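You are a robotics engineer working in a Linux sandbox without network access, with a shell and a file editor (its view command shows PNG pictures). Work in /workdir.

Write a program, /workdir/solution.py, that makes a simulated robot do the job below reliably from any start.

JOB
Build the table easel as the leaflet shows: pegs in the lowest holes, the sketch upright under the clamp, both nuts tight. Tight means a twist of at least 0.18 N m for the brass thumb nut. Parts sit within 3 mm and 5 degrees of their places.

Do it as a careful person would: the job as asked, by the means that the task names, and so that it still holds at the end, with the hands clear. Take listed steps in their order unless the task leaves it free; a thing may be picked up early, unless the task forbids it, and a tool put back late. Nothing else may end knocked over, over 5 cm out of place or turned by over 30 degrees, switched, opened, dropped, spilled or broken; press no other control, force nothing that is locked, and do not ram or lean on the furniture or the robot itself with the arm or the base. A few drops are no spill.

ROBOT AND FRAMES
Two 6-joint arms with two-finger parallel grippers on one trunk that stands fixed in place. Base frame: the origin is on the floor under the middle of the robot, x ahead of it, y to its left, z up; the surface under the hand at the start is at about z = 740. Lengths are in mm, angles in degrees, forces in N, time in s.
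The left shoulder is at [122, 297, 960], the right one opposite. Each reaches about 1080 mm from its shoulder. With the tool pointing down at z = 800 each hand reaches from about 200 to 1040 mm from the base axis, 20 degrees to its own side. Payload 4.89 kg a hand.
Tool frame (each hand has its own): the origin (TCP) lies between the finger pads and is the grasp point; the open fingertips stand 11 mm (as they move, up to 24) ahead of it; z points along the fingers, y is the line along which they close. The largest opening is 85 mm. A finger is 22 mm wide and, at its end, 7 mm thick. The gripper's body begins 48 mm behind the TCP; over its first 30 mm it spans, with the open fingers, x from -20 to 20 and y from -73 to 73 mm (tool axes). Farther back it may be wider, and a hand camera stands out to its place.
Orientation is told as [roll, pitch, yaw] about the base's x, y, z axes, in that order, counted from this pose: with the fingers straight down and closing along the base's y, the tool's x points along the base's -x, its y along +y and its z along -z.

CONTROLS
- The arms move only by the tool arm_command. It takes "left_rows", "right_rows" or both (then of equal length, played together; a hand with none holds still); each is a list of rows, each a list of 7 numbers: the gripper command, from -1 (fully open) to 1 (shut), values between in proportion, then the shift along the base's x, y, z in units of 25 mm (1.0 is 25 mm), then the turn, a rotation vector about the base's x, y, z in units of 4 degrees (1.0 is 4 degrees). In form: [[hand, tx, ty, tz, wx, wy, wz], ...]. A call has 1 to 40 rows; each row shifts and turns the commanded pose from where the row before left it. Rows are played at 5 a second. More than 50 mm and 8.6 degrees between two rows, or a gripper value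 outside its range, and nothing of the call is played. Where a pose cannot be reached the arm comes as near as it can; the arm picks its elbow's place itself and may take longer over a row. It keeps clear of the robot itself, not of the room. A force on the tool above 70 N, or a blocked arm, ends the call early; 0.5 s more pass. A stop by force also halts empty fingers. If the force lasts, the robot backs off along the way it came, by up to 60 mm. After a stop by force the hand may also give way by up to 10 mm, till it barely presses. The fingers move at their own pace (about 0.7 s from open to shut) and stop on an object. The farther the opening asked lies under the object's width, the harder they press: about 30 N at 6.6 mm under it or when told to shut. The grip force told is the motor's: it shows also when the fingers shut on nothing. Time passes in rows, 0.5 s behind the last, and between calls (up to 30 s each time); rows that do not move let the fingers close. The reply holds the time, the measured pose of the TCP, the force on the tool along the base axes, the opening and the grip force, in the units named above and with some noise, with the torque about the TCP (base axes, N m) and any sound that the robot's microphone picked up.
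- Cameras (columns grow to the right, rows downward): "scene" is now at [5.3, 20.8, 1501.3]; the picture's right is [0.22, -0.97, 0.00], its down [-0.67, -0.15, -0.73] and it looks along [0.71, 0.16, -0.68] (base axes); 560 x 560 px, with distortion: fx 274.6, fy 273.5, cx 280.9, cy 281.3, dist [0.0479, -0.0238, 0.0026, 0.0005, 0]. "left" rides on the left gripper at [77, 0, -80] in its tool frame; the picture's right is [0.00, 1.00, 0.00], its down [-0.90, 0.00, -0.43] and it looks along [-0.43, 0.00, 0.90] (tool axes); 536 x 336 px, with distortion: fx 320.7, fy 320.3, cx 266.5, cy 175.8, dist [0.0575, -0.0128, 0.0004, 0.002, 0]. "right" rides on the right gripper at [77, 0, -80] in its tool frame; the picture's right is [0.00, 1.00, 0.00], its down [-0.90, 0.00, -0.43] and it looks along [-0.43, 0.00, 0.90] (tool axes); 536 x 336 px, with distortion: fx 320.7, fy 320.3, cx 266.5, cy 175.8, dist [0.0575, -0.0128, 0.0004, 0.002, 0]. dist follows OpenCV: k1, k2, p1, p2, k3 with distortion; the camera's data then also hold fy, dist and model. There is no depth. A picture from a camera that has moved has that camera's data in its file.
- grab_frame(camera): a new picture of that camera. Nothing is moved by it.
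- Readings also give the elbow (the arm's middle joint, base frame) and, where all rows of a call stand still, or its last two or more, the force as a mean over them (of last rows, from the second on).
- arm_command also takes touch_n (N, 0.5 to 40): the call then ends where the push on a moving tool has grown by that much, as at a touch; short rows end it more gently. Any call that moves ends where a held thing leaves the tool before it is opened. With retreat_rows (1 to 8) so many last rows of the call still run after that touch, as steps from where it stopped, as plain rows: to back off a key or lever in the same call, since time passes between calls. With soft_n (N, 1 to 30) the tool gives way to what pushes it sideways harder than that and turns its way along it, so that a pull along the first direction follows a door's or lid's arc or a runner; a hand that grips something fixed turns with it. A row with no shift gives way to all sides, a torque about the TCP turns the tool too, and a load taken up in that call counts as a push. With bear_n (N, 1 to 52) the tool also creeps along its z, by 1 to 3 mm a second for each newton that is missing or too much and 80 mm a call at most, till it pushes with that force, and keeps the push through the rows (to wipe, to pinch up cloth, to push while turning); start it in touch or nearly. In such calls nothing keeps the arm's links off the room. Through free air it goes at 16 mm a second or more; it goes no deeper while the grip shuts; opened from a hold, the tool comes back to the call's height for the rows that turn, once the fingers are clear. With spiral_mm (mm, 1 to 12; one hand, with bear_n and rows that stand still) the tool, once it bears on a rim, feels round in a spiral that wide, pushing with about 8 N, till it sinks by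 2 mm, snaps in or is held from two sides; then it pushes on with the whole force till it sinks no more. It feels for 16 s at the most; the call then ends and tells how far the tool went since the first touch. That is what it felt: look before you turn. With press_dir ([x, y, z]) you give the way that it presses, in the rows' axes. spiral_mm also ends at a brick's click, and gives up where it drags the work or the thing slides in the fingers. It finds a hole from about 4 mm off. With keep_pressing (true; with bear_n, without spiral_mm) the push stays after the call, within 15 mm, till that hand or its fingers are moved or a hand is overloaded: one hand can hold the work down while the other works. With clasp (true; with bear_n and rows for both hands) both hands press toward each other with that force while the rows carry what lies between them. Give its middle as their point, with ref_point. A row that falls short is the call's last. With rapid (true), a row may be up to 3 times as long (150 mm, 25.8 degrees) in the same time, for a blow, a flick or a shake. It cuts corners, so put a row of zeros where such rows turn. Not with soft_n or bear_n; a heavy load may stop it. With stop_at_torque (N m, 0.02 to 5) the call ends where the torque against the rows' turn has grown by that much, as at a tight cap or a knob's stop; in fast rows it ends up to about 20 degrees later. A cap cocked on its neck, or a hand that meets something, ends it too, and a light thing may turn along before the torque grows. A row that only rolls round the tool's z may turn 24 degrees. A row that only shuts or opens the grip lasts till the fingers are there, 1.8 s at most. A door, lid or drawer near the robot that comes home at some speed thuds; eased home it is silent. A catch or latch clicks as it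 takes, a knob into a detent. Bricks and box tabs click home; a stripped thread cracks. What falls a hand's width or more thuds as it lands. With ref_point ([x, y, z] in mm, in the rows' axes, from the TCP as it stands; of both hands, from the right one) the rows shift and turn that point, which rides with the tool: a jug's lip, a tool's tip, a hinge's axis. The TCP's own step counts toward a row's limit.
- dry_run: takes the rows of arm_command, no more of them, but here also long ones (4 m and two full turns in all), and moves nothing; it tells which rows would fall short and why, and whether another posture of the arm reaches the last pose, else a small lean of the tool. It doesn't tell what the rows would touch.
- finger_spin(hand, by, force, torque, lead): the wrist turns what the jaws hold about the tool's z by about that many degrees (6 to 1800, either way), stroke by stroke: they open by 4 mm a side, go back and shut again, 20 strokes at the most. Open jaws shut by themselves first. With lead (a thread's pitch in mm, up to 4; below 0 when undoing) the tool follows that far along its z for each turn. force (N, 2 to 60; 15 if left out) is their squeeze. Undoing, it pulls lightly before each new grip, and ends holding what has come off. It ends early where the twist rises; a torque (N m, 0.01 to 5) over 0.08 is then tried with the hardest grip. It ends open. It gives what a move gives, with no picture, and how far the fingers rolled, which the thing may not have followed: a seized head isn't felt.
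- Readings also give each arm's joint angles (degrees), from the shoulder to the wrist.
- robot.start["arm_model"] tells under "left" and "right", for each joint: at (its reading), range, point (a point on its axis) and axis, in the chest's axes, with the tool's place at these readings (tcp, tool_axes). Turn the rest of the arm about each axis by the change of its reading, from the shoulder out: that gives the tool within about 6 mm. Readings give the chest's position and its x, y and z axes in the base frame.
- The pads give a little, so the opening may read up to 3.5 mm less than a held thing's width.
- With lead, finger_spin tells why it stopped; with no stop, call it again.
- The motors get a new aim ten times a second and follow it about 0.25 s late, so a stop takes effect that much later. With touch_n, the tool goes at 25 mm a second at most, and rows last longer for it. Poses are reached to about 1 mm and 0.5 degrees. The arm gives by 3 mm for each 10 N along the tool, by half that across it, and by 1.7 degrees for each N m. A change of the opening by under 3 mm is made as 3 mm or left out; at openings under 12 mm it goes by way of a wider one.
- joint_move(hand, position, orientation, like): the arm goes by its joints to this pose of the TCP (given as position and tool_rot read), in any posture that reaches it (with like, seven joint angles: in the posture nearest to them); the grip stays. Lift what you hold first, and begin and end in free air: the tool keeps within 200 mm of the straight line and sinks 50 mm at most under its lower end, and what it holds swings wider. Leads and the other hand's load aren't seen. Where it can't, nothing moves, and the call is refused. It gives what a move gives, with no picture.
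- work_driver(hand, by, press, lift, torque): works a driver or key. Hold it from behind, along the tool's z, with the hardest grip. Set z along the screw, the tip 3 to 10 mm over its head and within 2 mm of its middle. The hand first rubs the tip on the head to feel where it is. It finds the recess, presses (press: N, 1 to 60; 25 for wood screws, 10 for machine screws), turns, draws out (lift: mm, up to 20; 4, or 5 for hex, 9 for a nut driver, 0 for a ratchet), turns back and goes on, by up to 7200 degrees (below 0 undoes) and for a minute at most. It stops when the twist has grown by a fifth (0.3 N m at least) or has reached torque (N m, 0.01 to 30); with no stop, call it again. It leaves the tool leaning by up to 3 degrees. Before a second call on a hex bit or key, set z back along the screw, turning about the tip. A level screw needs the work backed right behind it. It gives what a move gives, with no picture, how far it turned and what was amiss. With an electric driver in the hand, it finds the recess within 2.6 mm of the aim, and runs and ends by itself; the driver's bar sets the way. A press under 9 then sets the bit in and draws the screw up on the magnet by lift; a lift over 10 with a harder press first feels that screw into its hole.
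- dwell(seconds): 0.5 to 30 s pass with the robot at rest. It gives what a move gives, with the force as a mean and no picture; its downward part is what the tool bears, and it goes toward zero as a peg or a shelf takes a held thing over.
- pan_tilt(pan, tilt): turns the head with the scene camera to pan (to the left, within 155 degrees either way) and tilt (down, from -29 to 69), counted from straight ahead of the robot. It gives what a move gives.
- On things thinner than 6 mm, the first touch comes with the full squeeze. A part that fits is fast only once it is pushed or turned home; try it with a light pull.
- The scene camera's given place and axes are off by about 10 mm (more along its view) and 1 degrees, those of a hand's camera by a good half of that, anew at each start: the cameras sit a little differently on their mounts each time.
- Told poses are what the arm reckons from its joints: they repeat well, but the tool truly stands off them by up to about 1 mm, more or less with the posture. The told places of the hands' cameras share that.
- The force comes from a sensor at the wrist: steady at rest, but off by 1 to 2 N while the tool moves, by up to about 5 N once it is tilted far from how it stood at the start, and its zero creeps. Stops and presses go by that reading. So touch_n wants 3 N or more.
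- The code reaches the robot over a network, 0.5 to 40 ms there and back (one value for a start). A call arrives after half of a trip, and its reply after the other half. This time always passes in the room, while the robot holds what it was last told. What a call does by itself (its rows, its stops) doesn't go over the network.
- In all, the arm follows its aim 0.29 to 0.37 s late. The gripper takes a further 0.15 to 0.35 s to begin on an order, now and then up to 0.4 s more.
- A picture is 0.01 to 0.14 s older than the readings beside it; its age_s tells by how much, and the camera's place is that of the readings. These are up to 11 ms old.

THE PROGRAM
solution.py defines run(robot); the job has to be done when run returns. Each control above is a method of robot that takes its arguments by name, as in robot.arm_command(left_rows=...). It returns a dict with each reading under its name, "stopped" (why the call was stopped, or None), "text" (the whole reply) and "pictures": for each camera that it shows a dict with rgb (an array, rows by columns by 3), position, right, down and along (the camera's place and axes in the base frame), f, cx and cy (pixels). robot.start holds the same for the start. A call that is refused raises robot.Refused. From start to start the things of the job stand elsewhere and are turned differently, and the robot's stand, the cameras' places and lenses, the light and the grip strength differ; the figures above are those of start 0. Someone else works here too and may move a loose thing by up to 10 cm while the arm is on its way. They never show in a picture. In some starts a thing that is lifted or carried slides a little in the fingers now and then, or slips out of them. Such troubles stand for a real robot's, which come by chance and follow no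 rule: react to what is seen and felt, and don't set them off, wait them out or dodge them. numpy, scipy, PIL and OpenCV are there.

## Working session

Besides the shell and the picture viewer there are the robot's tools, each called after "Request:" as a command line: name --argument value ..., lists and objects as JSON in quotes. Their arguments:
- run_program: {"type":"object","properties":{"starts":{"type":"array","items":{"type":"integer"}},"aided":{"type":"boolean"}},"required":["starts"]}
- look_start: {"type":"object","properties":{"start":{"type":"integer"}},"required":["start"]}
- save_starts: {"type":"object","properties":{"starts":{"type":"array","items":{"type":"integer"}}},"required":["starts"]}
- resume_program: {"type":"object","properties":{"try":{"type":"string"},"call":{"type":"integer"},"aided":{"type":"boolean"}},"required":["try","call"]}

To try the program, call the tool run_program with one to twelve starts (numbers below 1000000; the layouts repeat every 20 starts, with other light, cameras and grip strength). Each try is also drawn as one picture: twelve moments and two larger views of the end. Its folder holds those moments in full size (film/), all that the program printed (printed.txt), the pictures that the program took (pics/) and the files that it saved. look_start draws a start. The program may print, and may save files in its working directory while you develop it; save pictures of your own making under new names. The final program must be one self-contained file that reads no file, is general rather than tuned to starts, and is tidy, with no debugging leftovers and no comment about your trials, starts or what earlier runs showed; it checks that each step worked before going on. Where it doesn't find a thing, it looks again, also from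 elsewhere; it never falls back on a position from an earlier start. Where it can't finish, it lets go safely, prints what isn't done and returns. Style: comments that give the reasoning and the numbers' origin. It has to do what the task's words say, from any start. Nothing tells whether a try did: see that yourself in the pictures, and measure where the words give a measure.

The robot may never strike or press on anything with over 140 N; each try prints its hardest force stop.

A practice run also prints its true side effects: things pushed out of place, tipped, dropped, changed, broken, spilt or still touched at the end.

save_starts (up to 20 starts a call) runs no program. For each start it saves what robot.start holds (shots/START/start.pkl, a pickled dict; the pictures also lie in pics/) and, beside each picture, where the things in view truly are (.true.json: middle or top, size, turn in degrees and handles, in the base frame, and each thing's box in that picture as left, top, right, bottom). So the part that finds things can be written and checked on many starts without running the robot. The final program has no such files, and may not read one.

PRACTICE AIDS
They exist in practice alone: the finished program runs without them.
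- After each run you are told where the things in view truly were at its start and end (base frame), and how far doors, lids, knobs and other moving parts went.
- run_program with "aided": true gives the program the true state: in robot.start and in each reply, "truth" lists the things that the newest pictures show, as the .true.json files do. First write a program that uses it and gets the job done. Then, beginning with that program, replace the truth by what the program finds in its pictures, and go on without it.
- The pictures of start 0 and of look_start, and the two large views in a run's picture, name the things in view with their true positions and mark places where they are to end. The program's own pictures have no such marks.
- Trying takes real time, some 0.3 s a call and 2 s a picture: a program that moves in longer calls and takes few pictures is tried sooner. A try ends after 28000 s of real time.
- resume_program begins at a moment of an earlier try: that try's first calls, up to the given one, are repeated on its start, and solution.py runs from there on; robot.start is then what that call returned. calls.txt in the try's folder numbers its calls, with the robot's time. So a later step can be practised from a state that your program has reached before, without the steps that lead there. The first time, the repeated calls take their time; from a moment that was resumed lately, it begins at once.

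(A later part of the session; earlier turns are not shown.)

```bash
cd /workdir/runs && grep -n "TROUBLE" -B8 035_start72/log.txt | cut -c1-200 | head -60; ls 035_start72 | grep jpg | tail -22 | tr '\n' ' '
```

```text
162- 308.8   result [ 0.32 -1.05 -0.46  0.69 -0.66 -0.  ] 0.83 [0.83, 0.51, 0.4]
163- 315.0   arrived 0.71 0.22
164- 315.0 == checkpoint 7
165- 315.0 take ledge right merit -11.0 cost 0.0 opening 72
166- 326.6   arrived 2.15 0.20
167- 326.6 sight ledge [ 0.69  0.01  0.09 -0.    0.   -0.21] 0.94
168- 330.6    # right ['the right forearm leant on something, up to 70 N', 'hardest press of base, trunk or arm so far: 70 N', 'stops so far: 1', 'stopped in row 11 (right hand): the arm was blocked (
169- 330.6   down [ 15.07   0.7  -19.32  -0.25   0.41  -0.85] [-0.2 -0.7 -1.8] stopped in row 11 (right hand): the arm was blocked (forearm on something outside); the commanded pose is now the measure
170: 330.6 TROUBLE the fingers met something on the way down to the ledge 
--
211- 393.4 take ledge right merit -11.4 cost 0.0 opening 72
212- 402.3    # left ['hardest press of base, trunk or arm so far: 70 N', 'stops so far: 1'] [-0.3 -0.4 -0.8] 84.80
213- 402.3   arrived 1.21 0.25
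214- 408.1    # right ['hardest press of base, trunk or arm so far: 70 N', 'stops so far: 1'] [0.5 0.3 0.3] 85.20
215- 408.1   arrived 0.90 0.40
216- 408.1 sight ledge [ 0.67 -0.41  0.2   0.    0.   -0.12] 0.96
217- 412.1    # right ['the right forearm leant on something, up to 70 N', 'hardest press of base, trunk or arm so far: 70 N', 'stops so far: 2', 'stopped in row 11 (right hand): the arm was blocked (
218- 412.1   down [ 13.67  -0.53 -18.68  -0.22   0.71  -0.69] [-0.1 -1.4 -2.3] stopped in row 11 (right hand): the arm was blocked (forearm on something outside); the commanded pose is now the measure
219: 412.1 TROUBLE the fingers met something on the way down to the ledge 
--
258- 474.0 take ledge right merit -11.4 cost 0.0 opening 72
259- 482.9    # left ['hardest press of base, trunk or arm so far: 70 N', 'stops so far: 2'] [-0.6  0.2 -1.2] 84.80
260- 482.9   arrived 2.00 0.14
261- 488.7    # right ['hardest press of base, trunk or arm so far: 70 N', 'stops so far: 2'] [ 0.3 -0.7  0.6] 85.20
262- 488.7   arrived 0.42 0.13
263- 488.7 sight ledge [ 0.8  -0.61  0.46 -0.   -0.   -0.15] 0.96
264- 491.6    # right ['the right forearm leant on something, up to 63 N', 'hardest press of base, trunk or arm so far: 70 N', 'stops so far: 2'] [-0.7 -1.  -1.1] 72.00
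265- 491.6   down [10.74  1.65 -6.47 -0.78  0.3  -0.37] [-0.4 -1.5 -1.3] None ['the right forearm leant on something, up to 63 N', 'hardest press of base, trunk or arm so far: 70 N', 'stops so far: 2'
266: 491.6 TROUBLE the fingers met something on the way down to the ledge 
--
307- 555.3 take ledge right merit -11.4 cost 0.0 opening 72
308- 564.2    # left ['hardest press of base, trunk or arm so far: 70 N', 'stops so far: 2'] [-0.4  0.  -0.9] 84.80
309- 564.2   arrived 1.16 0.22
310- 570.1    # right ['hardest press of base, trunk or arm so far: 70 N', 'stops so far: 2'] [ 0.5 -0.6  0.5] 85.20
311- 570.1   arrived 2.24 0.27
312- 570.1 sight ledge [ 0.48 -0.56  0.49  0.    0.   -0.06] 0.96
313- 573.2    # right ['the right forearm leant on something, up to 62 N', 'hardest press of base, trunk or arm so far: 70 N', 'stops so far: 2'] [-1.3 -1.4 -1.7] 72.00
314- 573.2   down [ 9.66  0.94 -6.25 -0.67  0.4  -0.47] [-1.  -1.  -1.5] None ['the right forearm leant on something, up to 62 N', 'hardest press of base, trunk or arm so far: 70 N', 'stops so far: 2'
315: 573.2 TROUBLE the fingers met something on the way down to the ledge 
--
356- 637.7 take ledge right merit -11.2 cost 0.0 opening 72
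357- 646.7    # left ['hardest press of base, trunk or arm so far: 70 N', 'stops so far: 2'] [-0.8  0.  -1.4] 84.80
358- 646.7   arrived 0.88 0.30
359- 652.5    # right ['hardest press of base, trunk or arm so far: 70 N', 'stops so far: 2'] [-0.4 -0.1  0.9] 85.20
360- 652.5   arrived 1.25 0.45
361- 652.5 sight ledge [ 0.43 -0.4   0.36  0.    0.   -0.05] 0.96
362- 655.4    # right ['the right forearm leant on something, up to 54 N', 'hardest press of base, trunk or arm so far: 70 N', 'stops so far: 2'] [-0.6 -0.7 -1.5] 72.00
363- 655.4   down [ 8.96  1.83 -6.1  -0.62  0.21 -0.52] [-0.2 -1.4 -1.7] None ['the right forearm leant on something, up to 54 N', 'hardest press of base, trunk or arm so far: 70 N', 'stops so far: 2'
364: 655.4 TROUBLE the fingers met something on the way down to the ledge 
--
403- 715.6 take ledge right merit -11.2 cost 0.0 opening 72
404- 724.4    # left ['hardest press of base, trunk or arm so far: 70 N', 'stops so far: 2'] [-0.3 -0.5 -1.2] 84.80
405- 724.4   arrived 0.71 0.50
406- 730.2    # right ['hardest press of base, trunk or arm so far: 70 N', 'stops so far: 2'] [-0.1 -0.6  0.5] 85.20
407- 730.2   arrived 0.34 0.23
408- 730.2 sight ledge [ 0.5  -0.52  0.09 -0.    0.   -0.11] 0.92
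409- 733.1    # right ['the right forearm leant on something, up to 59 N', 'hardest press of base, trunk or arm so far: 70 N', 'stops so far: 2'] [-1.  -2.  -1.6] 72.00
410- 733.1   down [ 9.52  1.19 -6.   -0.17  0.3  -0.56] [-0.7 -1.7 -2.3] None ['the right forearm leant on something, up to 59 N', 'hardest press of base, trunk or arm so far: 70 N', 'stops so far: 2'
411: 733.1 TROUBLE the fingers met something on the way down to the ledge 
s014_done_peg.jpg s015_sight_peg.jpg s016_line_peg.jpg s017_line_peg.jpg s018_done_peg.jpg s019_sight_ledge.jpg s020_trouble.jpg s021_hunt_ledge.jpg s022_sight_ledge.jpg s023_trouble.jpg s024_hunt_ledge.jpg s025_sight_ledge.jpg s026_trouble.jpg s027_hunt_ledge.jpg s028_sight_ledge.jpg s029_trouble.jpg s030_hunt_ledge.jpg s031_sight_ledge.jpg s032_trouble.jpg s033_hunt_ledge.jpg s034_sight_ledge.jpg s035_trouble.jpg 
```

View /workdir/runs/035_start72/film.png

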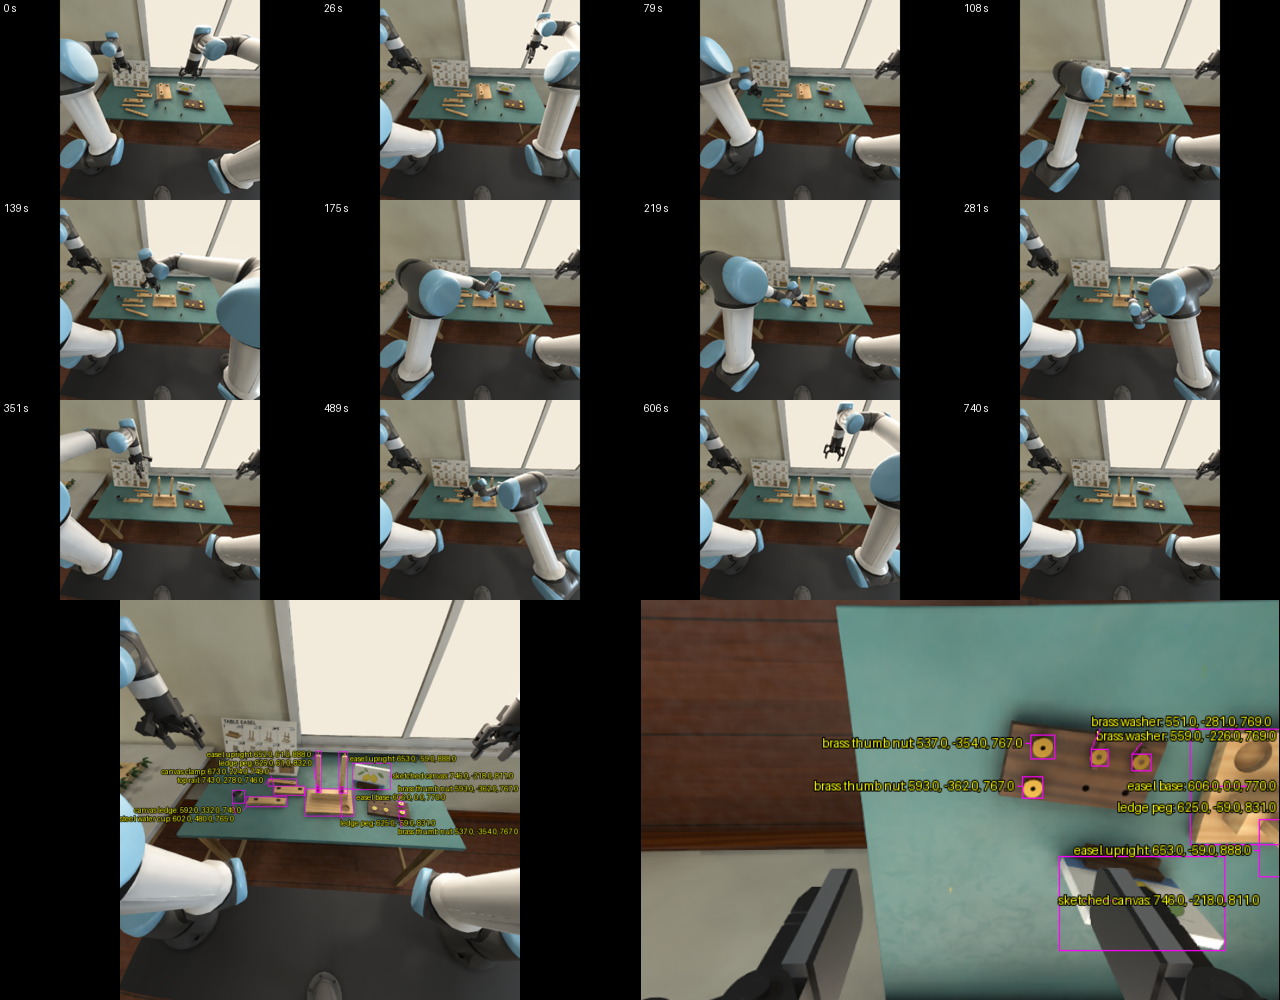

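```bash
cd /workdir/dev && cat p5_arm.py p6_room.py
```

```text
# ---------------------------------------------------------------------------
# One arm: its kinematics, the room it takes, and its moves.
# ---------------------------------------------------------------------------
DOWN = np.diag([-1.0, 1.0, -1.0, 1.0])      # the tool at roll = pitch = yaw = 0
CAMERA = shift(77, 0, -80)                  # the hand camera's mount in the tool frame
CAMERA[:3, :3] = np.array([Y, unit((-0.903, 0, -0.43)), unit((-0.43, 0, 0.903))]).T


class Trouble(Exception):
    """A step did not work out; the text says how."""


def tip_reach(width):
    """How far the fingertips stand ahead of the TCP: 11 mm open, 24 mm nearly shut,
    swinging on 57 mm links in between."""
    return 24 - 57 + np.sqrt(57 ** 2 - (width / 2 - 6.3) ** 2)


def finger_boxes(width):
    """Pad, finger and knuckle on each side, as boxes in the tool frame."""
    tip, y = tip_reach(width), width / 2
    return [(shift(0, side * (y + dy), tip + dz), np.array(half)) for side in (-1, 1)
            for dy, dz, half in ((3.7, -19, (11, 3.7, 19)), (10, -22, (8, 4, 17)), (16, -53, (18, 16, 18)))]


def pad_shape(width):
    """The edges of the finger pads' inner faces, short of their rounded corners."""
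    s, tip = Shape(), tip_reach(width)
    for side in (-1, 1):
        y = side * (width / 2 + 0.1)
        for x in (-11, 11):
            s.edge((x, y, tip - 32), (x, y, tip - 4), -side * Y, step=1.5)
        s.edge((-8, y, tip + 0.2), (8, y, tip + 0.2), -side * Y, step=1.5)
        # The camera sees the finger's end where its rounded corner turns away.
        s.edge((11, y + side * 1.0, tip - 3), (11, y + side * 6.2, tip - 3), X, step=0.5)
    return s


@functools.lru_cache(maxsize=64)
def hand_balls(width):
    """The gripper as balls (x, y, z, radius) in the tool frame."""
    tip, y = tip_reach(width), width / 2
    balls = [(0, 0, -68, 22), (0, 0, -108, 40), (0, 0, -140, 42), (0, 0, -185, 42),   # body and flange
             (-42, 0, -88, 17), (-42, 0, -106, 17), (55, 0, -100, 10), (81, 0, -89, 20)]  # boxes, camera
    for side in (-1, 1):
        balls += [(x, side * (y + 3.5), tip - back, 3.5) for x in (-7.5, 0, 7.5) for back in (3.5, 12, 22)]
        balls += [(0, side * (y + 8), tip - 14, 7), (0, side * (y + 8), tip - 26, 8), (0, side * 25, -68, 21)]
        for x in (-7, 7):
            balls += [(x, side * (y + 14), tip - 46, 12), (x, side * (38 + 0.28 * width), -50 - 0.1 * width, 12),
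                      (x, side * (46 + 0.17 * width), -66 - 0.12 * width, 12)]
    return np.array(balls)


def between(A, B, step=25.0, angle=7.0, spin=0):
    """Poses from A (left out) to B: the TCP goes straight, the tool's axis swings the short
    way, and the tool rolls about that axis, by spin whole turns more than it must."""
    tilt = swing(A[:3, 2], B[:3, 2])
    roll = heading((inv(turn(tilt) @ A) @ B)[:3, 0]) + 360 * spin
    n = max(1, int(np.ceil(max(gap(A, B)[0] / step, np.linalg.norm([*tilt, roll]) / angle))))
    poses = []
    for t in np.arange(1, n + 1) / n:
        T = turn(tilt * t) @ A @ rz(roll * t)
        T[:3, 3] = (1 - t) * A[:3, 3] + t * B[:3, 3]
        poses.append(T)
    return poses


def angle_about(axis, a, b):
    a, b = a - axis * (a @ axis), b - axis * (b @ axis)
    return np.degrees(np.arctan2(axis @ np.cross(a, b), a @ b))


class Arm:
    def __init__(self, robot, side):
        self.robot, self.side = robot, side
        self.sign = 1 if side == "left" else -1
        model = robot.start["arm_model"][side]
        chest = shift(*robot.start["chest position"])
        chest[:3, :3] = np.array(robot.start["chest axes"]).T
        used = [0, 1, 3, 4, 5, 6]       # the model's third joint is a fixed dummy
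        self.at = np.array(model["at"])[used]
        self.range = np.array(model["range"])[used]
        self.points = apply(chest, np.array(model["point"])[used])
        self.axes = unit(np.array(model["axis"])[used] @ chest[:3, :3].T)
        self.tool = shift(*model["tcp"])
        self.tool[:3, :3] = np.array(model["tool_axes"]).T
        self.tool = chest @ self.tool
        self.mount = CAMERA             # the camera's pose in the tool frame, until it is measured
        self.teal = None                # the tints of the table top in this camera
        self.opening = 85.0             # as asked for
        self.rest = shift(470, 460 * self.sign, 1160) @ DOWN    # where it waits, clear of the work
        self.load = self.hold = None    # the thing in the fingers, and how it was taken
        self.gripped = None             # its pose in the tool frame, going by the grip alone
        self.lost = False               # whether it has slipped out
        self.way_out = None             # in close quarters: the pose to back straight out to
        self.read(robot.start)
        self.aim = self.pose

    def read(self, reply):
        self.reply = reply
        heard(self)  #DEV
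        self.pose = Rotation.from_euler("xyz", reply[self.side + "_tool_rot"], degrees=True).as_rotvec(degrees=True)
        self.pose = shift(*reply[self.side + "_position"]) @ turn(self.pose) @ DOWN
        self.force = np.array(reply.get(self.side + "_mean force", reply[self.side + "_contact_force"]), float)
        self.torque = np.array(reply[self.side + "_ft_torque"], float)
        self.width = float(reply[self.side + "_width"])
        self.squeeze = float(reply[self.side + "_gripper_force"])
        return reply

    def posture(self, T):
        """Joint angles for a tool pose, with the elbow and wrist bent as at the start, and
        the points along the arm; None where the pose is out of reach."""
        up, lift, _, _, cross, roll = self.axes
        p = self.points
        wrist0 = p[5] + roll * ((p[4] - p[5]) @ roll)       # where the last two axes meet
        wrist = apply(T @ inv(self.tool), wrist0)
        offset, out = (wrist0 - p[0]) @ lift, (wrist - p[0])[:2]
        if np.linalg.norm(out) < abs(offset) + 80:
            return None
        pan = (heading(out) + np.degrees(np.arccos(offset / np.linalg.norm(out))) - heading(lift)) * up[2]
        swivel = shift(*p[0]) @ turn(up * pan) @ shift(*-p[0])
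        T, wrist = inv(swivel) @ T, apply(inv(swivel), wrist)
        z0, z = self.tool[:3, 2], T[:3, 2]
        if abs(z @ lift) > 0.94:        # within 20 degrees of the wrist's singular pose
            return None
        pitch = angle_about(lift, np.cross(lift, z0), np.cross(lift, z))
        tilt = turn(lift * pitch)
        bend = angle_about(cross, z0, tilt[:3, :3].T @ z)
        spin = angle_about(roll, self.tool[:3, 0], (tilt @ turn(cross * bend))[:3, :3].T @ T[:3, 0])
        fore_end = wrist + apply(tilt, p[3] - wrist0)
        upper, fore, span = (v - lift * (v @ lift) for v in (p[2] - p[1], p[3] - p[2], fore_end - p[1]))
        a, b, c = (np.linalg.norm(v) for v in (upper, fore, span))
        if not abs(a - b) < c < a + b:
            return None
        elbow = np.degrees(np.arccos((c * c - a * a - b * b) / (2 * a * b))) - angle_about(lift, upper, fore)
        shoulder = angle_about(lift, upper + apply(turn(lift * elbow), fore), span)
        change = np.array([pan, shoulder, elbow, (pitch - shoulder - elbow) * (self.axes[3] @ lift), bend, spin])
        middle = self.range.mean(1)
        q = middle + wrap(self.at + change - middle)
        knee = p[1] + apply(turn(lift * shoulder), p[2] - p[1])
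        chain = [knee + lift * ((p[3] - p[2]) @ lift), fore_end, wrist + apply(tilt, p[4] - wrist0), wrist]
        return q, apply(swivel, chain)

    def slack(self, q):
        """Degrees left to the nearest joint stop. A straight elbow counts as one from 12
        degrees before: there the model's 6 mm of doubt matter."""
        return min((q - self.range[:, 0] - [0, 0, 10, 0, 0, 0]).min(), (self.range[:, 1] - q).min())

    def balls(self, T, width, chain):
        """Hand, wrist and forearm as balls in the base frame."""
        hand = hand_balls(width)
        links = [np.c_[np.linspace(a, b, n), np.full(n, 52.0)]
                 for a, b, n in zip(chain, chain[1:], (8, 3, 3))]
        return np.vstack([np.c_[apply(T, hand[:, :3]), hand[:, 3]]] + links)

    def rows(self, poses):
        rows, last = [], self.aim
        for T in poses:
            rows.append([1 - self.opening / 42.5, *(T[:3, 3] - last[:3, 3]) / 25, *rotvec_of(T @ inv(last)) / 4])
            last = T
        return [[float(v) for v in row] for row in rows]

    def play(self, poses, **options):
        """Run through the poses; returns why the arm stopped early, or None."""
        for i in range(0, len(poses), 40):
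            chunk = poses[i:i + 40]
            reply = self.read(self.robot.arm_command(**{self.side + "_rows": self.rows(chunk)}, **options))
            self.aim = chunk[-1]
            # A push bends the arm by up to 0.3 mm a newton; any more is a shortfall.
            off, askew = gap(self.aim, self.pose)
            short = off > 6 + 0.35 * np.linalg.norm(self.force) or askew > 4
            if reply["stopped"] or short or "bear_n" in options:
                self.aim = self.pose
            if self.load and "left the tool" in str(reply["stopped"]):
                self.lost = True
                raise Trouble("the %s has slipped out of the fingers" % self.load.kind)
            if reply["stopped"] or (short and "bear_n" not in options):
                return reply["stopped"] or "the arm fell short"
        return None

    def line(self, T, step=25.0, rest=0, **options):
        """Go straight to T, then stand for some rows, which gives a mean force."""
        return self.play(between(self.aim, T, step) + [T] * rest, **options)

    def settle(self, T):
        """Go to T and take out the millimetre by which the arm stops off its aim."""
        aim = T
        for _ in range(4):
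            stopped = self.line(aim, 5, rest=1)
            miss = T[:3, 3] - self.pose[:3, 3]
            if stopped or not 0.3 < np.linalg.norm(miss) < 3:
                break
            aim = moved(aim, miss)
        return stopped

    def back_out(self):
        if self.way_out is not None:
            self.line(self.way_out, 12)
            self.way_out = None

    def jaws(self, opening):
        self.opening = float(np.clip(opening, 0, 85))
        self.play([self.aim] * 3)

    def look(self):
        return keep(View(self.robot.grab_frame(camera=self.side)["pictures"][self.side], self))  #DEV
        return View(self.robot.grab_frame(camera=self.side)["pictures"][self.side], self)


# ---------------------------------------------------------------------------
# What stands where, and ways for an arm between those things.
# ---------------------------------------------------------------------------
class Thing:
    def __init__(self, kind, pose, shape=None):
        self.kind, self.pose = kind, pose
        self.shape = shape or SHAPES[kind]
        self.held = None        # its pose in the tool frame while it is carried
        self.place = None       # its pose in the base's frame once it is built in

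    def solids(self):
        return placed(self.shape, self.pose)

    def hull(self):
        """Points on its solids' edges, in its own frame, at most 15 mm apart."""
        points = []
        for pose, half in self.shape.solids:
            grid = [np.linspace(-h, h, 2 + int(h / 7.5)) for h in half]
            cloud = np.array(list(itertools.product(*grid)))
            points.append(apply(pose, cloud[(np.abs(cloud) > half - 1e-6).sum(1) >= 2]))
        return np.vstack(points)

    def outline(self):
        return np.vstack([corners(*solid) for solid in self.solids()])

    def middle(self):
        return (self.outline().min(0) + self.outline().max(0)) / 2

    def footprint(self, border=0):
        centre, size, angle = cv2.minAreaRect(self.outline()[:, :2].astype(np.float32))
        return centre, (size[0] + 2 * border, size[1] + 2 * border), angle


class Obstacles:
    """Boxes, balls and the table top, for measuring how near an arm comes to them."""

    def __init__(self, solids, balls, table):
        solids = solids + [(shift(0, 0, table - 100), np.array([2000.0, 2000.0, 100.0]))]
        back = np.array([inv(pose) for pose, _ in solids])
        self.axes, self.origins = back[:, :3, :3].reshape(-1, 3).T, back[:, :3, 3].ravel()
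        self.half = np.ravel([half for _, half in solids])
        self.balls = np.reshape(balls, (-1, 4))

    def gaps(self, balls):
        out = (np.abs(balls[:, :3] @ self.axes + self.origins) - self.half).reshape(len(balls), -1, 3)
        to_boxes = np.sqrt((np.maximum(out, 0) ** 2).sum(2).min(1))
        to_balls = (cdist(balls[:, :3], self.balls[:, :3]) - self.balls[:, 3]).min(1, initial=np.inf)
        return np.minimum(to_boxes, to_balls) - balls[:, 3]


class Room:
    def __init__(self, robot):
        self.arms = [Arm(robot, "left"), Arm(robot, "right")]
        self.table = 740.0      # as the task tells it, until the cameras have measured it
        self.top = None         # the table top's outline
        self.things = []

    def other(self, arm):
        return self.arms[arm is self.arms[0]]

    def solids(self, but=()):
        """The boxes of all things; those in a hand are first moved to where it is now."""
        for arm in self.arms:
            if arm.load:
                arm.load.pose = arm.pose @ arm.load.held
        return [s for t in self.things if t not in but for s in t.solids()]

    def obstacles(self, arm, but=(), other_at=None):
        """All that is in an arm's way, with the other arm where it is, or at the given poses."""
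        other, balls = self.other(arm), []
        for pose in other_at or [other.pose]:
            posture = other.posture(pose)
            if posture:     # with 6 mm for the doubt in the arms' model
                balls += [b + [0, 0, 0, 6] for b in other.balls(pose, other.width, posture[1]) if b[3] > 7.5]
        return Obstacles(self.solids([arm.load, *but]), balls, self.table)

    def room_along(self, arm, poses, obstacles, width=None, load=None, close=False, enough=-np.inf):
        """The least clearance along the poses; -inf where the arm cannot follow them.
        load: points that ride along, in the tool frame. close: the fingertips are meant to
        come near and their place is well known, so their clearance counts four times."""
        least, last = np.inf, None
        for T in poses:
            posture = arm.posture(T)
            if posture is None or arm.slack(posture[0]) < 3:
                return -np.inf
            if last is not None and np.abs(posture[0] - last).max() > 60:     # across a joint's stop
                return -np.inf
            last = posture[0]
            balls = arm.balls(T, max(arm.width, arm.opening) if width is None else width, posture[1])
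            if load is not None:
                balls = np.vstack([balls, np.c_[apply(T, load), np.zeros(len(load))]])
            least = min(least, (obstacles.gaps(balls) * np.where(close & (balls[:, 3] < 9), 4, 1)).min())
            if least < enough:
                break
        return least

    def route(self, arm, goal, but=(), start=None):
        """Poses that lead to the goal clear of everything: straight if that is free, else
        lifted, else by way of the open air in front of the arm's shoulder."""
        start = arm.aim if start is None else start
        obstacles = self.obstacles(arm, but)
        load = None if arm.load is None else apply(arm.load.held, arm.load.hull())
        ends = [self.room_along(arm, [T], obstacles, load=load) for T in (start, goal)]
        if ends[1] <= 0:
            return None

        def raised(T):
            return [T, T @ shift(0, 0, -70)] + [moved(T, (0, 0, dz)) for dz in (60, 130, 210, 300) if T[2, 3] + dz < self.table + 520]

        hubs = [None]
        for x, y, z in ((520, 250, 400), (520, 0, 420), (480, 380, 250), (650, 250, 480), (400, 200, 300)):
            for T in (start, goal, DOWN):
                hubs.append(T.copy())
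                hubs[-1][:3, 3] = x, arm.sign * y, self.table + z
        ways = [[T for T in (start, a, hub, b, goal) if T is not None]
                for a in raised(start) for b in raised(goal) for hub in hubs]
        ways.sort(key=lambda w: np.linalg.norm(np.diff([T[:3, 3] for T in w], axis=0), axis=1).sum() + 150 * len(w))
        legs = {}

        def leg(A, B, margin):
            """25 mm is kept in the open; next to an end, nearly what the end itself has."""
            for T, room in zip((start, goal), ends):
                if np.allclose(A, T) or np.allclose(B, T):
                    margin = min(margin, room - 2)
            key = A.tobytes(), B.tobytes(), margin
            if key not in legs:
                legs[key] = [] if np.allclose(A, B) else None
                for spin in (0, 1, -1) if legs[key] is None else ():
                    poses = between(A, B, 20, 6, spin)
                    if self.room_along(arm, [A] + poses, obstacles, load=load, enough=margin) >= margin:
                        legs[key] = between(A, B, 40, 8, spin)
                        break
            return legs[key]

        for margin in (25, 10):
            for way in ways:
                poses = []
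                for A, B in zip(way, way[1:]):
                    part = leg(A, B, margin)
                    if part is None:
                        break
                    poses += part + part[-1:]       # a row's rest keeps the corner from being cut
                else:
                    return poses or [goal]
        return None

    def guard_allows(self, arm, poses, busy):
        """Whether the robot's own guard, which keeps the arms wider apart than their shapes
        need, lets one arm go through the poses and then the other through the busy ones."""
        other = self.other(arm)
        poses = [moved(poses[0], (0, 150 * arm.sign, 150))] + poses
        reply = arm.robot.dry_run(**{arm.side + "_rows": arm.rows(poses + poses[-1:] * len(busy)),
                                     other.side + "_rows": other.rows([other.aim] * len(poses) + busy)})
        log("  guard", reply["text"][:150])  #DEV
        return not any(key.endswith("would fall short") for key in reply)

    def travel(self, arm, goal, but=()):
        poses = self.route(arm, goal, but)
        if poses is None:
            raise Trouble("no free way for the %s arm" % arm.side)
        stopped = arm.play(poses)
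        if stopped:
            raise Trouble("the %s arm stopped on its way: %s" % (arm.side, stopped))
        # A stop or a press leaves the robot's own aim unknown by some mm. In free air the
        # pose shows it again, to the 1 mm and 0.5 degrees within which poses are reached.
        off, askew = gap(arm.aim, arm.pose)
        log("  arrived", off, askew)  #DEV
        if off > 1.2 or askew > 0.5:
            arm.aim = arm.pose
```

```bash
cd /workdir/dev && cat t_st.py | head -30; cat vw.py | head -40; cat > t_72.py <<'E'
import sys,pickle,glob
from t_st import *
W=state('035_start72',7)
from vw import *
print([ (t.kind,t.pose[:3,3].round()) for t in W.things])
among,hold,thing=W.best_way('ledge',STEPS[4][1])
arm=hold.arm
for dz in (55,25,10,0):
    T=moved(thing.pose@hold.grip.entry,(0,0,dz))
    q,ch=arm.posture(T)
    print(dz,q.round(),ch.round().tolist(), T[:3,2].round(2))
for h in W.holds(thing,thing.pose,among): print(h.arm.side,round(h.merit,1),h.grip.cost,(thing.pose@h.grip.entry)[:3,2].round(2))
print([(h.arm.side,round(h.merit,1),h.grip.cost) for h in among])
E
python3 t_72.py; grep -n "forearm" /workdir/runs/0[23]*/log.txt | grep -v start72 | cut -c1-150 | head
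```

```text
from offline import *
g=load('x_dev.py'); globals().update(g); g['log']=lambda *a:print(*[('%.2f'%x if isinstance(x,float) else x) for x in a]); g['extra']=lambda a:''
def state(run,n):
    W=Job(FakeRobot(0)); DEV['W']=W; restore(W,pickle.load(open(f'/workdir/runs/{run}/state_{n:02d}.pkl','rb')))
    for a in W.arms: a.pose=a.aim=a.rest
    return W
# offline access to the views kept by a dev run
import pickle,glob,offline
g=offline.load('x_dev.py'); globals().update({k:v for k,v in g.items() if not k.startswith('__')})
g['log']=lambda *a:print(*[('%.2f'%x if isinstance(x,float) else x) for x in a]); g['extra']=lambda a:''
def load(run,n):
    d=pickle.load(open(glob.glob(f'/workdir/runs/{run}*/v{n:03d}.pkl')[0] if isinstance(n,int) else n,'rb'))
    W=Job(offline.FakeRobot(0)); a=W.arms[d['side']=='right']; DEV['W']=W
    a.mount,a.teal,a.pose,a.aim,a.width,a.opening=d['mount'],d['teal'],d['tool'],d['tool'],d['width'],d['width']
    W.table,W.top=d['table'],d['top']
    for k,p,pl,h in d['things']:
        t=Thing(k,p); t.place,t.held=pl,h; W.things.append(t)
        if k=='base': W.base=t
        if h is not None: a.load=t
    W.solids()
    return W,a,View(d,a)
def zoom(v,things,at,half=45,s=7,screens=()):
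    c=v.project(at)[0].round().astype(int); x0,y0=np.clip(c-half,0,v.size-2*half)
    im=cv2.resize(np.ascontiguousarray(v.rgb[y0:y0+2*half,x0:x0+2*half,::-1]),None,fx=s,fy=s,interpolation=cv2.INTER_CUBIC)
    for th in things:
        t=Trace(v,th.shape,inv(v.pose)@th.pose,[*screens,*[b for o in things if o is not th for b in o.solids()]]).search(2.5); m=t.match(np.zeros(len(t.uv)),1)[0]
        for p,mm in zip(t.uv,m): cv2.circle(im,tuple((((p-[x0,y0]+.5)*s-.5)*16).round().astype(int)),26,(0,255,0) if abs(mm)<.7 else (255,0,0) if abs(mm)<2 else (0,0,255),-1,cv2.LINE_AA,4)
    return im
[('base', array([606.,   0., 740.])), ('leaflet', array([809., 416., 740.])), ('canvas', array([ 746., -218.,  748.])), ('holder', array([ 746., -218.,  740.])), ('block', array([ 574., -299.,  740.])), ('nut', array([ 538., -355.,  760.])), ('nut', array([ 594., -362.,  760.])), ('washer', array([ 560., -226.,  768.])), ('washer', array([ 552., -281.,  768.])), ('ledge', array([601., 332., 740.])), ('clamp', array([682., 224., 746.])), ('upright', array([627.,  60., 762.])), ('upright', array([628., -60., 761.])), ('rail', array([743., 278., 740.])), ('cup', array([600., 480., 740.])), ('peg', array([648.,  61., 827.])), ('peg', array([649., -59., 827.]))]
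55 [ 31.  53.  84. 166.  50. 132.] [[349.0, -241.0, 1216.0], [581.0, -103.0, 931.0], [516.0, 6.0, 931.0], [591.0, 50.0, 981.0]] [ 0.    0.74 -0.67]
25 [ 31.  56.  83. 169.  50. 132.] [[360.0, -234.0, 1197.0], [581.0, -103.0, 901.0], [516.0, 6.0, 901.0], [591.0, 50.0, 951.0]] [ 0.    0.74 -0.67]
10 [ 31.  58.  83. 170.  50. 132.] [[365.0, -231.0, 1188.0], [581.0, -103.0, 886.0], [516.0, 6.0, 886.0], [591.0, 50.0, 936.0]] [ 0.    0.74 -0.67]
0 [ 31.  59.  82. 171.  50. 132.] [[369.0, -229.0, 1181.0], [581.0, -103.0, 876.0], [516.0, 6.0, 876.0], [591.0, 50.0, 926.0]] [ 0.    0.74 -0.67]
right -10.9 0 [ 0.    0.74 -0.67]
left -11.5 4 [-0.   -0.62 -0.79]
right -15.0 4 [ 0.    0.62 -0.79]
[('left', 0.0, 0), ('left', -2.0, 2), ('left', -4.0, 4), ('right', 0.0, 0), ('right', -2.0, 2), ('right', -4.0, 4)]
/workdir/runs/028_start58/log.txt:132: 266.7    # right ['the right forearm leant on something, up to 6 N'] [-3.62 -5.95 34.16] 0.00
/workdir/runs/035_start75/log.txt:319: 580.2    # left ['the left forearm leant on something, up to 12 N'] [0.9 0.6 1.2] 49.20
/workdir/runs/035_start75/log.txt:320: 580.2   down [ 0.07  0.28 -1.41 -0.1  -0.    0.33] [1.  0.5 1.6] None ['the left forearm leant on something, up
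/workdir/runs/035_start75/log.txt:321: 582.0    # left ['the left forearm leant on something, up to 12 N'] [1.  0.5 1.6] 49.20
/workdir/runs/035_start75/log.txt:323: 583.7    # left ['the left forearm leant on something, up to 10 N'] [1.16 0.4  1.01] 26.80
```

```bash
cd /workdir/runs && ls 035_start72/film; sed -n '168,170p' 035_start72/log.txt; for s in 75 79 78; do echo == $s; /workdir/dev/lg.sh 035_start$s 7 0 | head -70; done
```

```text
00_0s.png
01_26s.png
02_79s.png
03_108s.png
04_139s.png
05_175s.png
06_219s.png
07_281s.png
08_351s.png
09_489s.png
10_606s.png
11_740s.png
 330.6    # right ['the right forearm leant on something, up to 70 N', 'hardest press of base, trunk or arm so far: 70 N', 'stops so far: 1', 'stopped in row 11 (right hand): the arm was blocked (forearm on something outside)'] [-0.9 -1.4 -1.5] 72.00
 330.6   down [ 15.07   0.7  -19.32  -0.25   0.41  -0.85] [-0.2 -0.7 -1.8] stopped in row 11 (right hand): the arm was blocked (forearm on something outside); the commanded pose is now the measured one ['the right forearm leant on something, up to 70 N', 'hardest press of base, trunk or arm so far: 70 N', 'stops so far: 1', 'stopped in row 11 (right hand): the arm was blocked (forearm on something outside)']
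 330.6 TROUBLE the fingers met something on the way down to the ledge 
== 75
 729.8 spin 1800 -1.16 40.40 [0.84 1.27 1.49] [-0.19 0.07 0.04]
 767.3 # left ['fingers rolled: 268.0', 'strokes: 4', 'stopped: the twist at the wrist rose to the torque asked for'] [0.84 1.27 1.49] 40.40
 767.3 spin 1800 -1.89 39.60 [0.86 1.24 1.12] [-0.18 0.12 0.04]
 769.7 result [ 2.09 -1.09 0.43 0.19 0.04 0. ] 0.89 [0.89, 0.89, 0.26]
 769.7 == checkpoint 14
 769.7 take nut right merit -0.4 cost 0.0 opening 48
 776.1 sight nut [ 0.03 -0.36 0. 0. 0. -0. ] 0.07
 776.1 TROUBLE the nut is not where it was 
 832.7 hunt nut 0.89 [ 666.98 -155.69 767.54] 5
 832.7 close 0.52 [ 667.32 -155.6 771.31] tilt 180.00
 832.7 == checkpoint 114
 832.7 TROUBLE no nut is in sight 
 891.7 hunt nut 0.81 [ 666.8 -155.66 767.54] 5
 891.7 close 0.50 [ 667.19 -155.76 771.28] tilt 180.00
 891.7 == checkpoint 214
 891.7 TROUBLE no nut is in sight 
 956.0 hunt nut 0.89 [ 667.15 -155.83 767.54] 5
 956.0 close 0.53 [ 667.24 -155.68 771.53] tilt 180.00
 956.0 == checkpoint 314
 956.0 TROUBLE no nut is in sight 
1019.4 hunt nut 0.89 [ 667.07 -155.8 767.54] 5
1019.4 close 0.49 [ 667.29 -155.82 771.36] tilt 180.00
1019.4 == checkpoint 414
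1019.4 TROUBLE no nut is in sight 
1078.6 hunt nut 0.81 [ 667.03 -155.8 767.54] 5
1078.6 close 0.50 [ 667.17 -155.65 771.51] tilt 180.00
1078.6 == checkpoint 514
1078.6 TROUBLE no nut is in sight 
== 79
 727.1 spin 1800 1.32 40.50 [ 0.26 0.71 -0.73] [-0.14 0.03 0.02]
 730.2 result [-2.44 -0.85 1.06 0.09 0.01 -0. ] 0.86 [0.86, 0.26, 0.25]
 730.2 == checkpoint 14
 730.2 take nut left merit -3.1 cost 0.0 opening 48
 735.3 sight nut [ 0.12 0.08 0.48 -0. -0. -0.01] 0.89
 738.4 down [ 0.45 -0.18 -0.6 0.2 0.1 -0.06] [0.1 0. 0.3] None 
 740.2 shut [ 0.36 -0.18 -0.6 0.1 0.1 -0.06] 0.00 25.70 [0.21 0.29 0.13]
 742.0 TROUBLE the fingers did not close on the nut 
 800.6 hunt nut 0.90 [ 603.38 -243.76 767.25] 5
 800.6 close 0.50 [ 603.59 -243.82 771.28] tilt 180.00
 800.6 == checkpoint 114
 800.6 TROUBLE no nut is in sight 
 860.2 hunt nut 0.90 [ 603.41 -243.49 767.25] 5
 860.2 close 0.47 [ 603.34 -243.71 771.27] tilt 180.00
 860.2 == checkpoint 214
 860.2 TROUBLE no nut is in sight 
 923.5 hunt nut 0.91 [ 603.51 -243.52 767.25] 5
 923.5 close 0.48 [ 603.38 -243.87 771.39] tilt 180.00
 923.5 == checkpoint 314
 923.5 TROUBLE no nut is in sight 
 989.9 hunt nut 0.89 [ 603.54 -243.53 767.25] 5
 989.9 close 0.46 [ 603.43 -243.82 771.48] tilt 180.00
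 989.9 == checkpoint 414
 989.9 TROUBLE no nut is in sight 
1050.2 hunt nut 0.91 [ 603.5 -243.58 767.25] 5
1050.2 close 0.47 [ 603.42 -243.89 771.19] tilt 180.00
1050.2 == checkpoint 514
1050.2 TROUBLE no nut is in sight 
== 78
 83.2 # right ['stopped in row 20 (right hand): TOUCH'] [-1.6 -0.1 -0.2] 13.90
 83.2 set down [-0.07 -0.35 -0.57] [-2. 0.8 -0.2] stopped in row 20 (right hand): TOUCH
 86.5 take base left merit 0.0 cost 0.0 opening 60
 93.8 sight base [ 0.32 -0.02 -1.18 -0. -0. -0.05] 0.98
 97.1 down [-0.27 0.15 0.12 0.1 -0.05 -0.31] [-0.5 0.6 1.4] None 
 98.7 shut [-0.15 -0.08 -0.04 0.2 -0.14 -0.19] 37.90 37.50 [-0.37 0.71 1.25]
 102.5 # left ['heard: thud', 'stopped in row 5 (left hand): the held thing left the tool'] [ 0.7 0.2 -6.7] 37.90
 102.5 TROUBLE the base has slipped out of the fingers 
 136.0 == checkpoint 100
 136.0 take base left merit 0.0 cost 0.0 opening 60
 162.2 sight base [-0.22 -0.13 -1.22 -0. -0. 0.06] 0.98
 165.4 down [-0.27 0.32 0.45 -0.1 -0.16 0.24] [0. 0.2 1.7] None 
 167.3 shut [-0.25 0.09 0.29 0. -0.16 0.24] 37.90 37.30 [ 0.3 -1.02 1.57]
 171.6 # left ['heard: thud', 'stopped in row 6 (left hand): the held thing left the tool'] [-0.2 0.4 -7. ] 37.90
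 171.6 TROUBLE the base has slipped out of the fingers 
--
 453.3 result [-0.05 0.23 -1.21 -0. 0.03 0. ] 0.83 [0.83, 0.56, 0.52]
 459.2 == checkpoint 7
 459.2 take ledge left merit 0.0 cost 0.0 opening 72
 469.4 sight ledge [ 0.69 0.11 -0.26 -0. 0. -0.14] 0.97
 472.3 down [-0.08 -0.3 -0.34 0.08 0.2 -0.25] [0. 2. 0.9] None 
 474.2 shut [ 0. -0.29 -0.54 0.08 0.2 -0.25] 49.90 37.90 [-0.03 2.34 1.17]
 475.7 # left ['stopped in row 5 (left hand): the held thing left the tool'] [-0.03 2.34 1.17] 49.90
 475.7 TROUBLE the ledge has slipped out of the fingers 
--
 667.2 [ 0.31 0.47 -0.57 0.04 -0.17 -0.08] [-0.33 0.46 0.5 ] [-0.07 -0.07 0.02] 49.90
 668.1 [ 0.3 -0.21 -1.72 0.04 0.14 -0.12] [-1.45 -0.43 4.4 ] [-0.13 0.07 0.01] 49.90
 669.0 [ 0.17 -0.59 -1.99 0.14 0.05 -0.14] [-0.68 -0.65 9.04] [-0.2 0.14 0.01] 49.90
 673.0 result [-0.73 0.83 0.1 -0.43 0.62 -0.3 ] 0.74 [0.74, 0.35, 0.69]
 673.0 == checkpoint 10
 673.0 take rail left merit 0.0 cost 0.0 opening 46
 679.0 sight rail [0. 0. 0. 0. 0. 0.] 0.00
 679.0 TROUBLE the rail is not where it was 
--
 809.9 result [-0.37 0.31 -0.32 -0.05 -0.01 0. ] 0.84 [0.84, 0.82, 0.89]
 809.9 == checkpoint 12
 809.9 take washer right merit -5.9 cost 2.0 opening 43
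 817.4 sight washer [-0.15 -0.28 0.12 -0. -0. -0. ] 0.94
 820.4 down [-0.37 -0.31 -0.13 0.38 0.1 0.04] [-2. 0.2 0. ] None 
 822.2 shut [-0.3 -0.37 -0.1 0.38 0.1 0.04] 19.20 38.40 [-2.22 0.27 0.19]
 823.6 # right ['stopped in row 5 (right hand): the held thing left the tool'] [-2.22 0.27 0.19] 19.20
 823.6 TROUBLE the washer has slipped out of the fingers 
--
 898.8 in hand [ 0.15 -0.14 -0.02 -0. -0. 0. ] 0.82
 898.8 mate [-0.01 0. -0. -0. -0.01 -0. ] 0.50 top [-1.33 -0.06 -0.02]
 900.8 in hand [ 0.11 -0.32 -0.02 -0.01 -0. 0.01] 0.84
 900.8 mate [-0. 0. 0. -0. -0. -0.] 0.50 top [-1.33 -0.05 -0.02]
 906.6 [ 0.6 0.68 12.55 0.03 -0.39 0.02] [0. 0. 0.] [0. 0. 0.] 19.70
 907.5 [ 0.37 0.2 10.74 -0.08 -0.22 -0.02] [-0.47 0.39 2.21] [ 0.01 0.01 -0.02] 19.70
 909.4 # right ['stopped in row 1 (right hand): the held thing left the tool'] [-3.2 2.1 0. ] 19.70
 909.4 TROUBLE the washer has slipped out of the fingers 
 910.1 # right ['stopped in row 1 (right hand): the held thing left the tool'] [-4.1 1.9 -1.8] 18.00
 965.2 hunt washer 0.40 [1159.17 728.44 768.97] 1
 965.2 == checkpoint 212
 965.2 TROUBLE no washer is in sight 
1015.3 hunt washer 0.34 [1158.07 700.55 768.97] 1
1024.0 hunt washer 0.33 [1112.83 118.75 760.97] 1
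1024.0 == checkpoint 312
1024.0 TROUBLE no washer is in sight 
1072.0 hunt washer 0.36 [1159.4 137.05 760.97] 1
1072.0 == checkpoint 412
1072.0 TROUBLE no washer is in sight 
1114.1 hunt washer 0.38 [1184.29 749.44 740.97] 0
1114.1 == checkpoint 512
1114.1 TROUBLE no washer is in sight 
```

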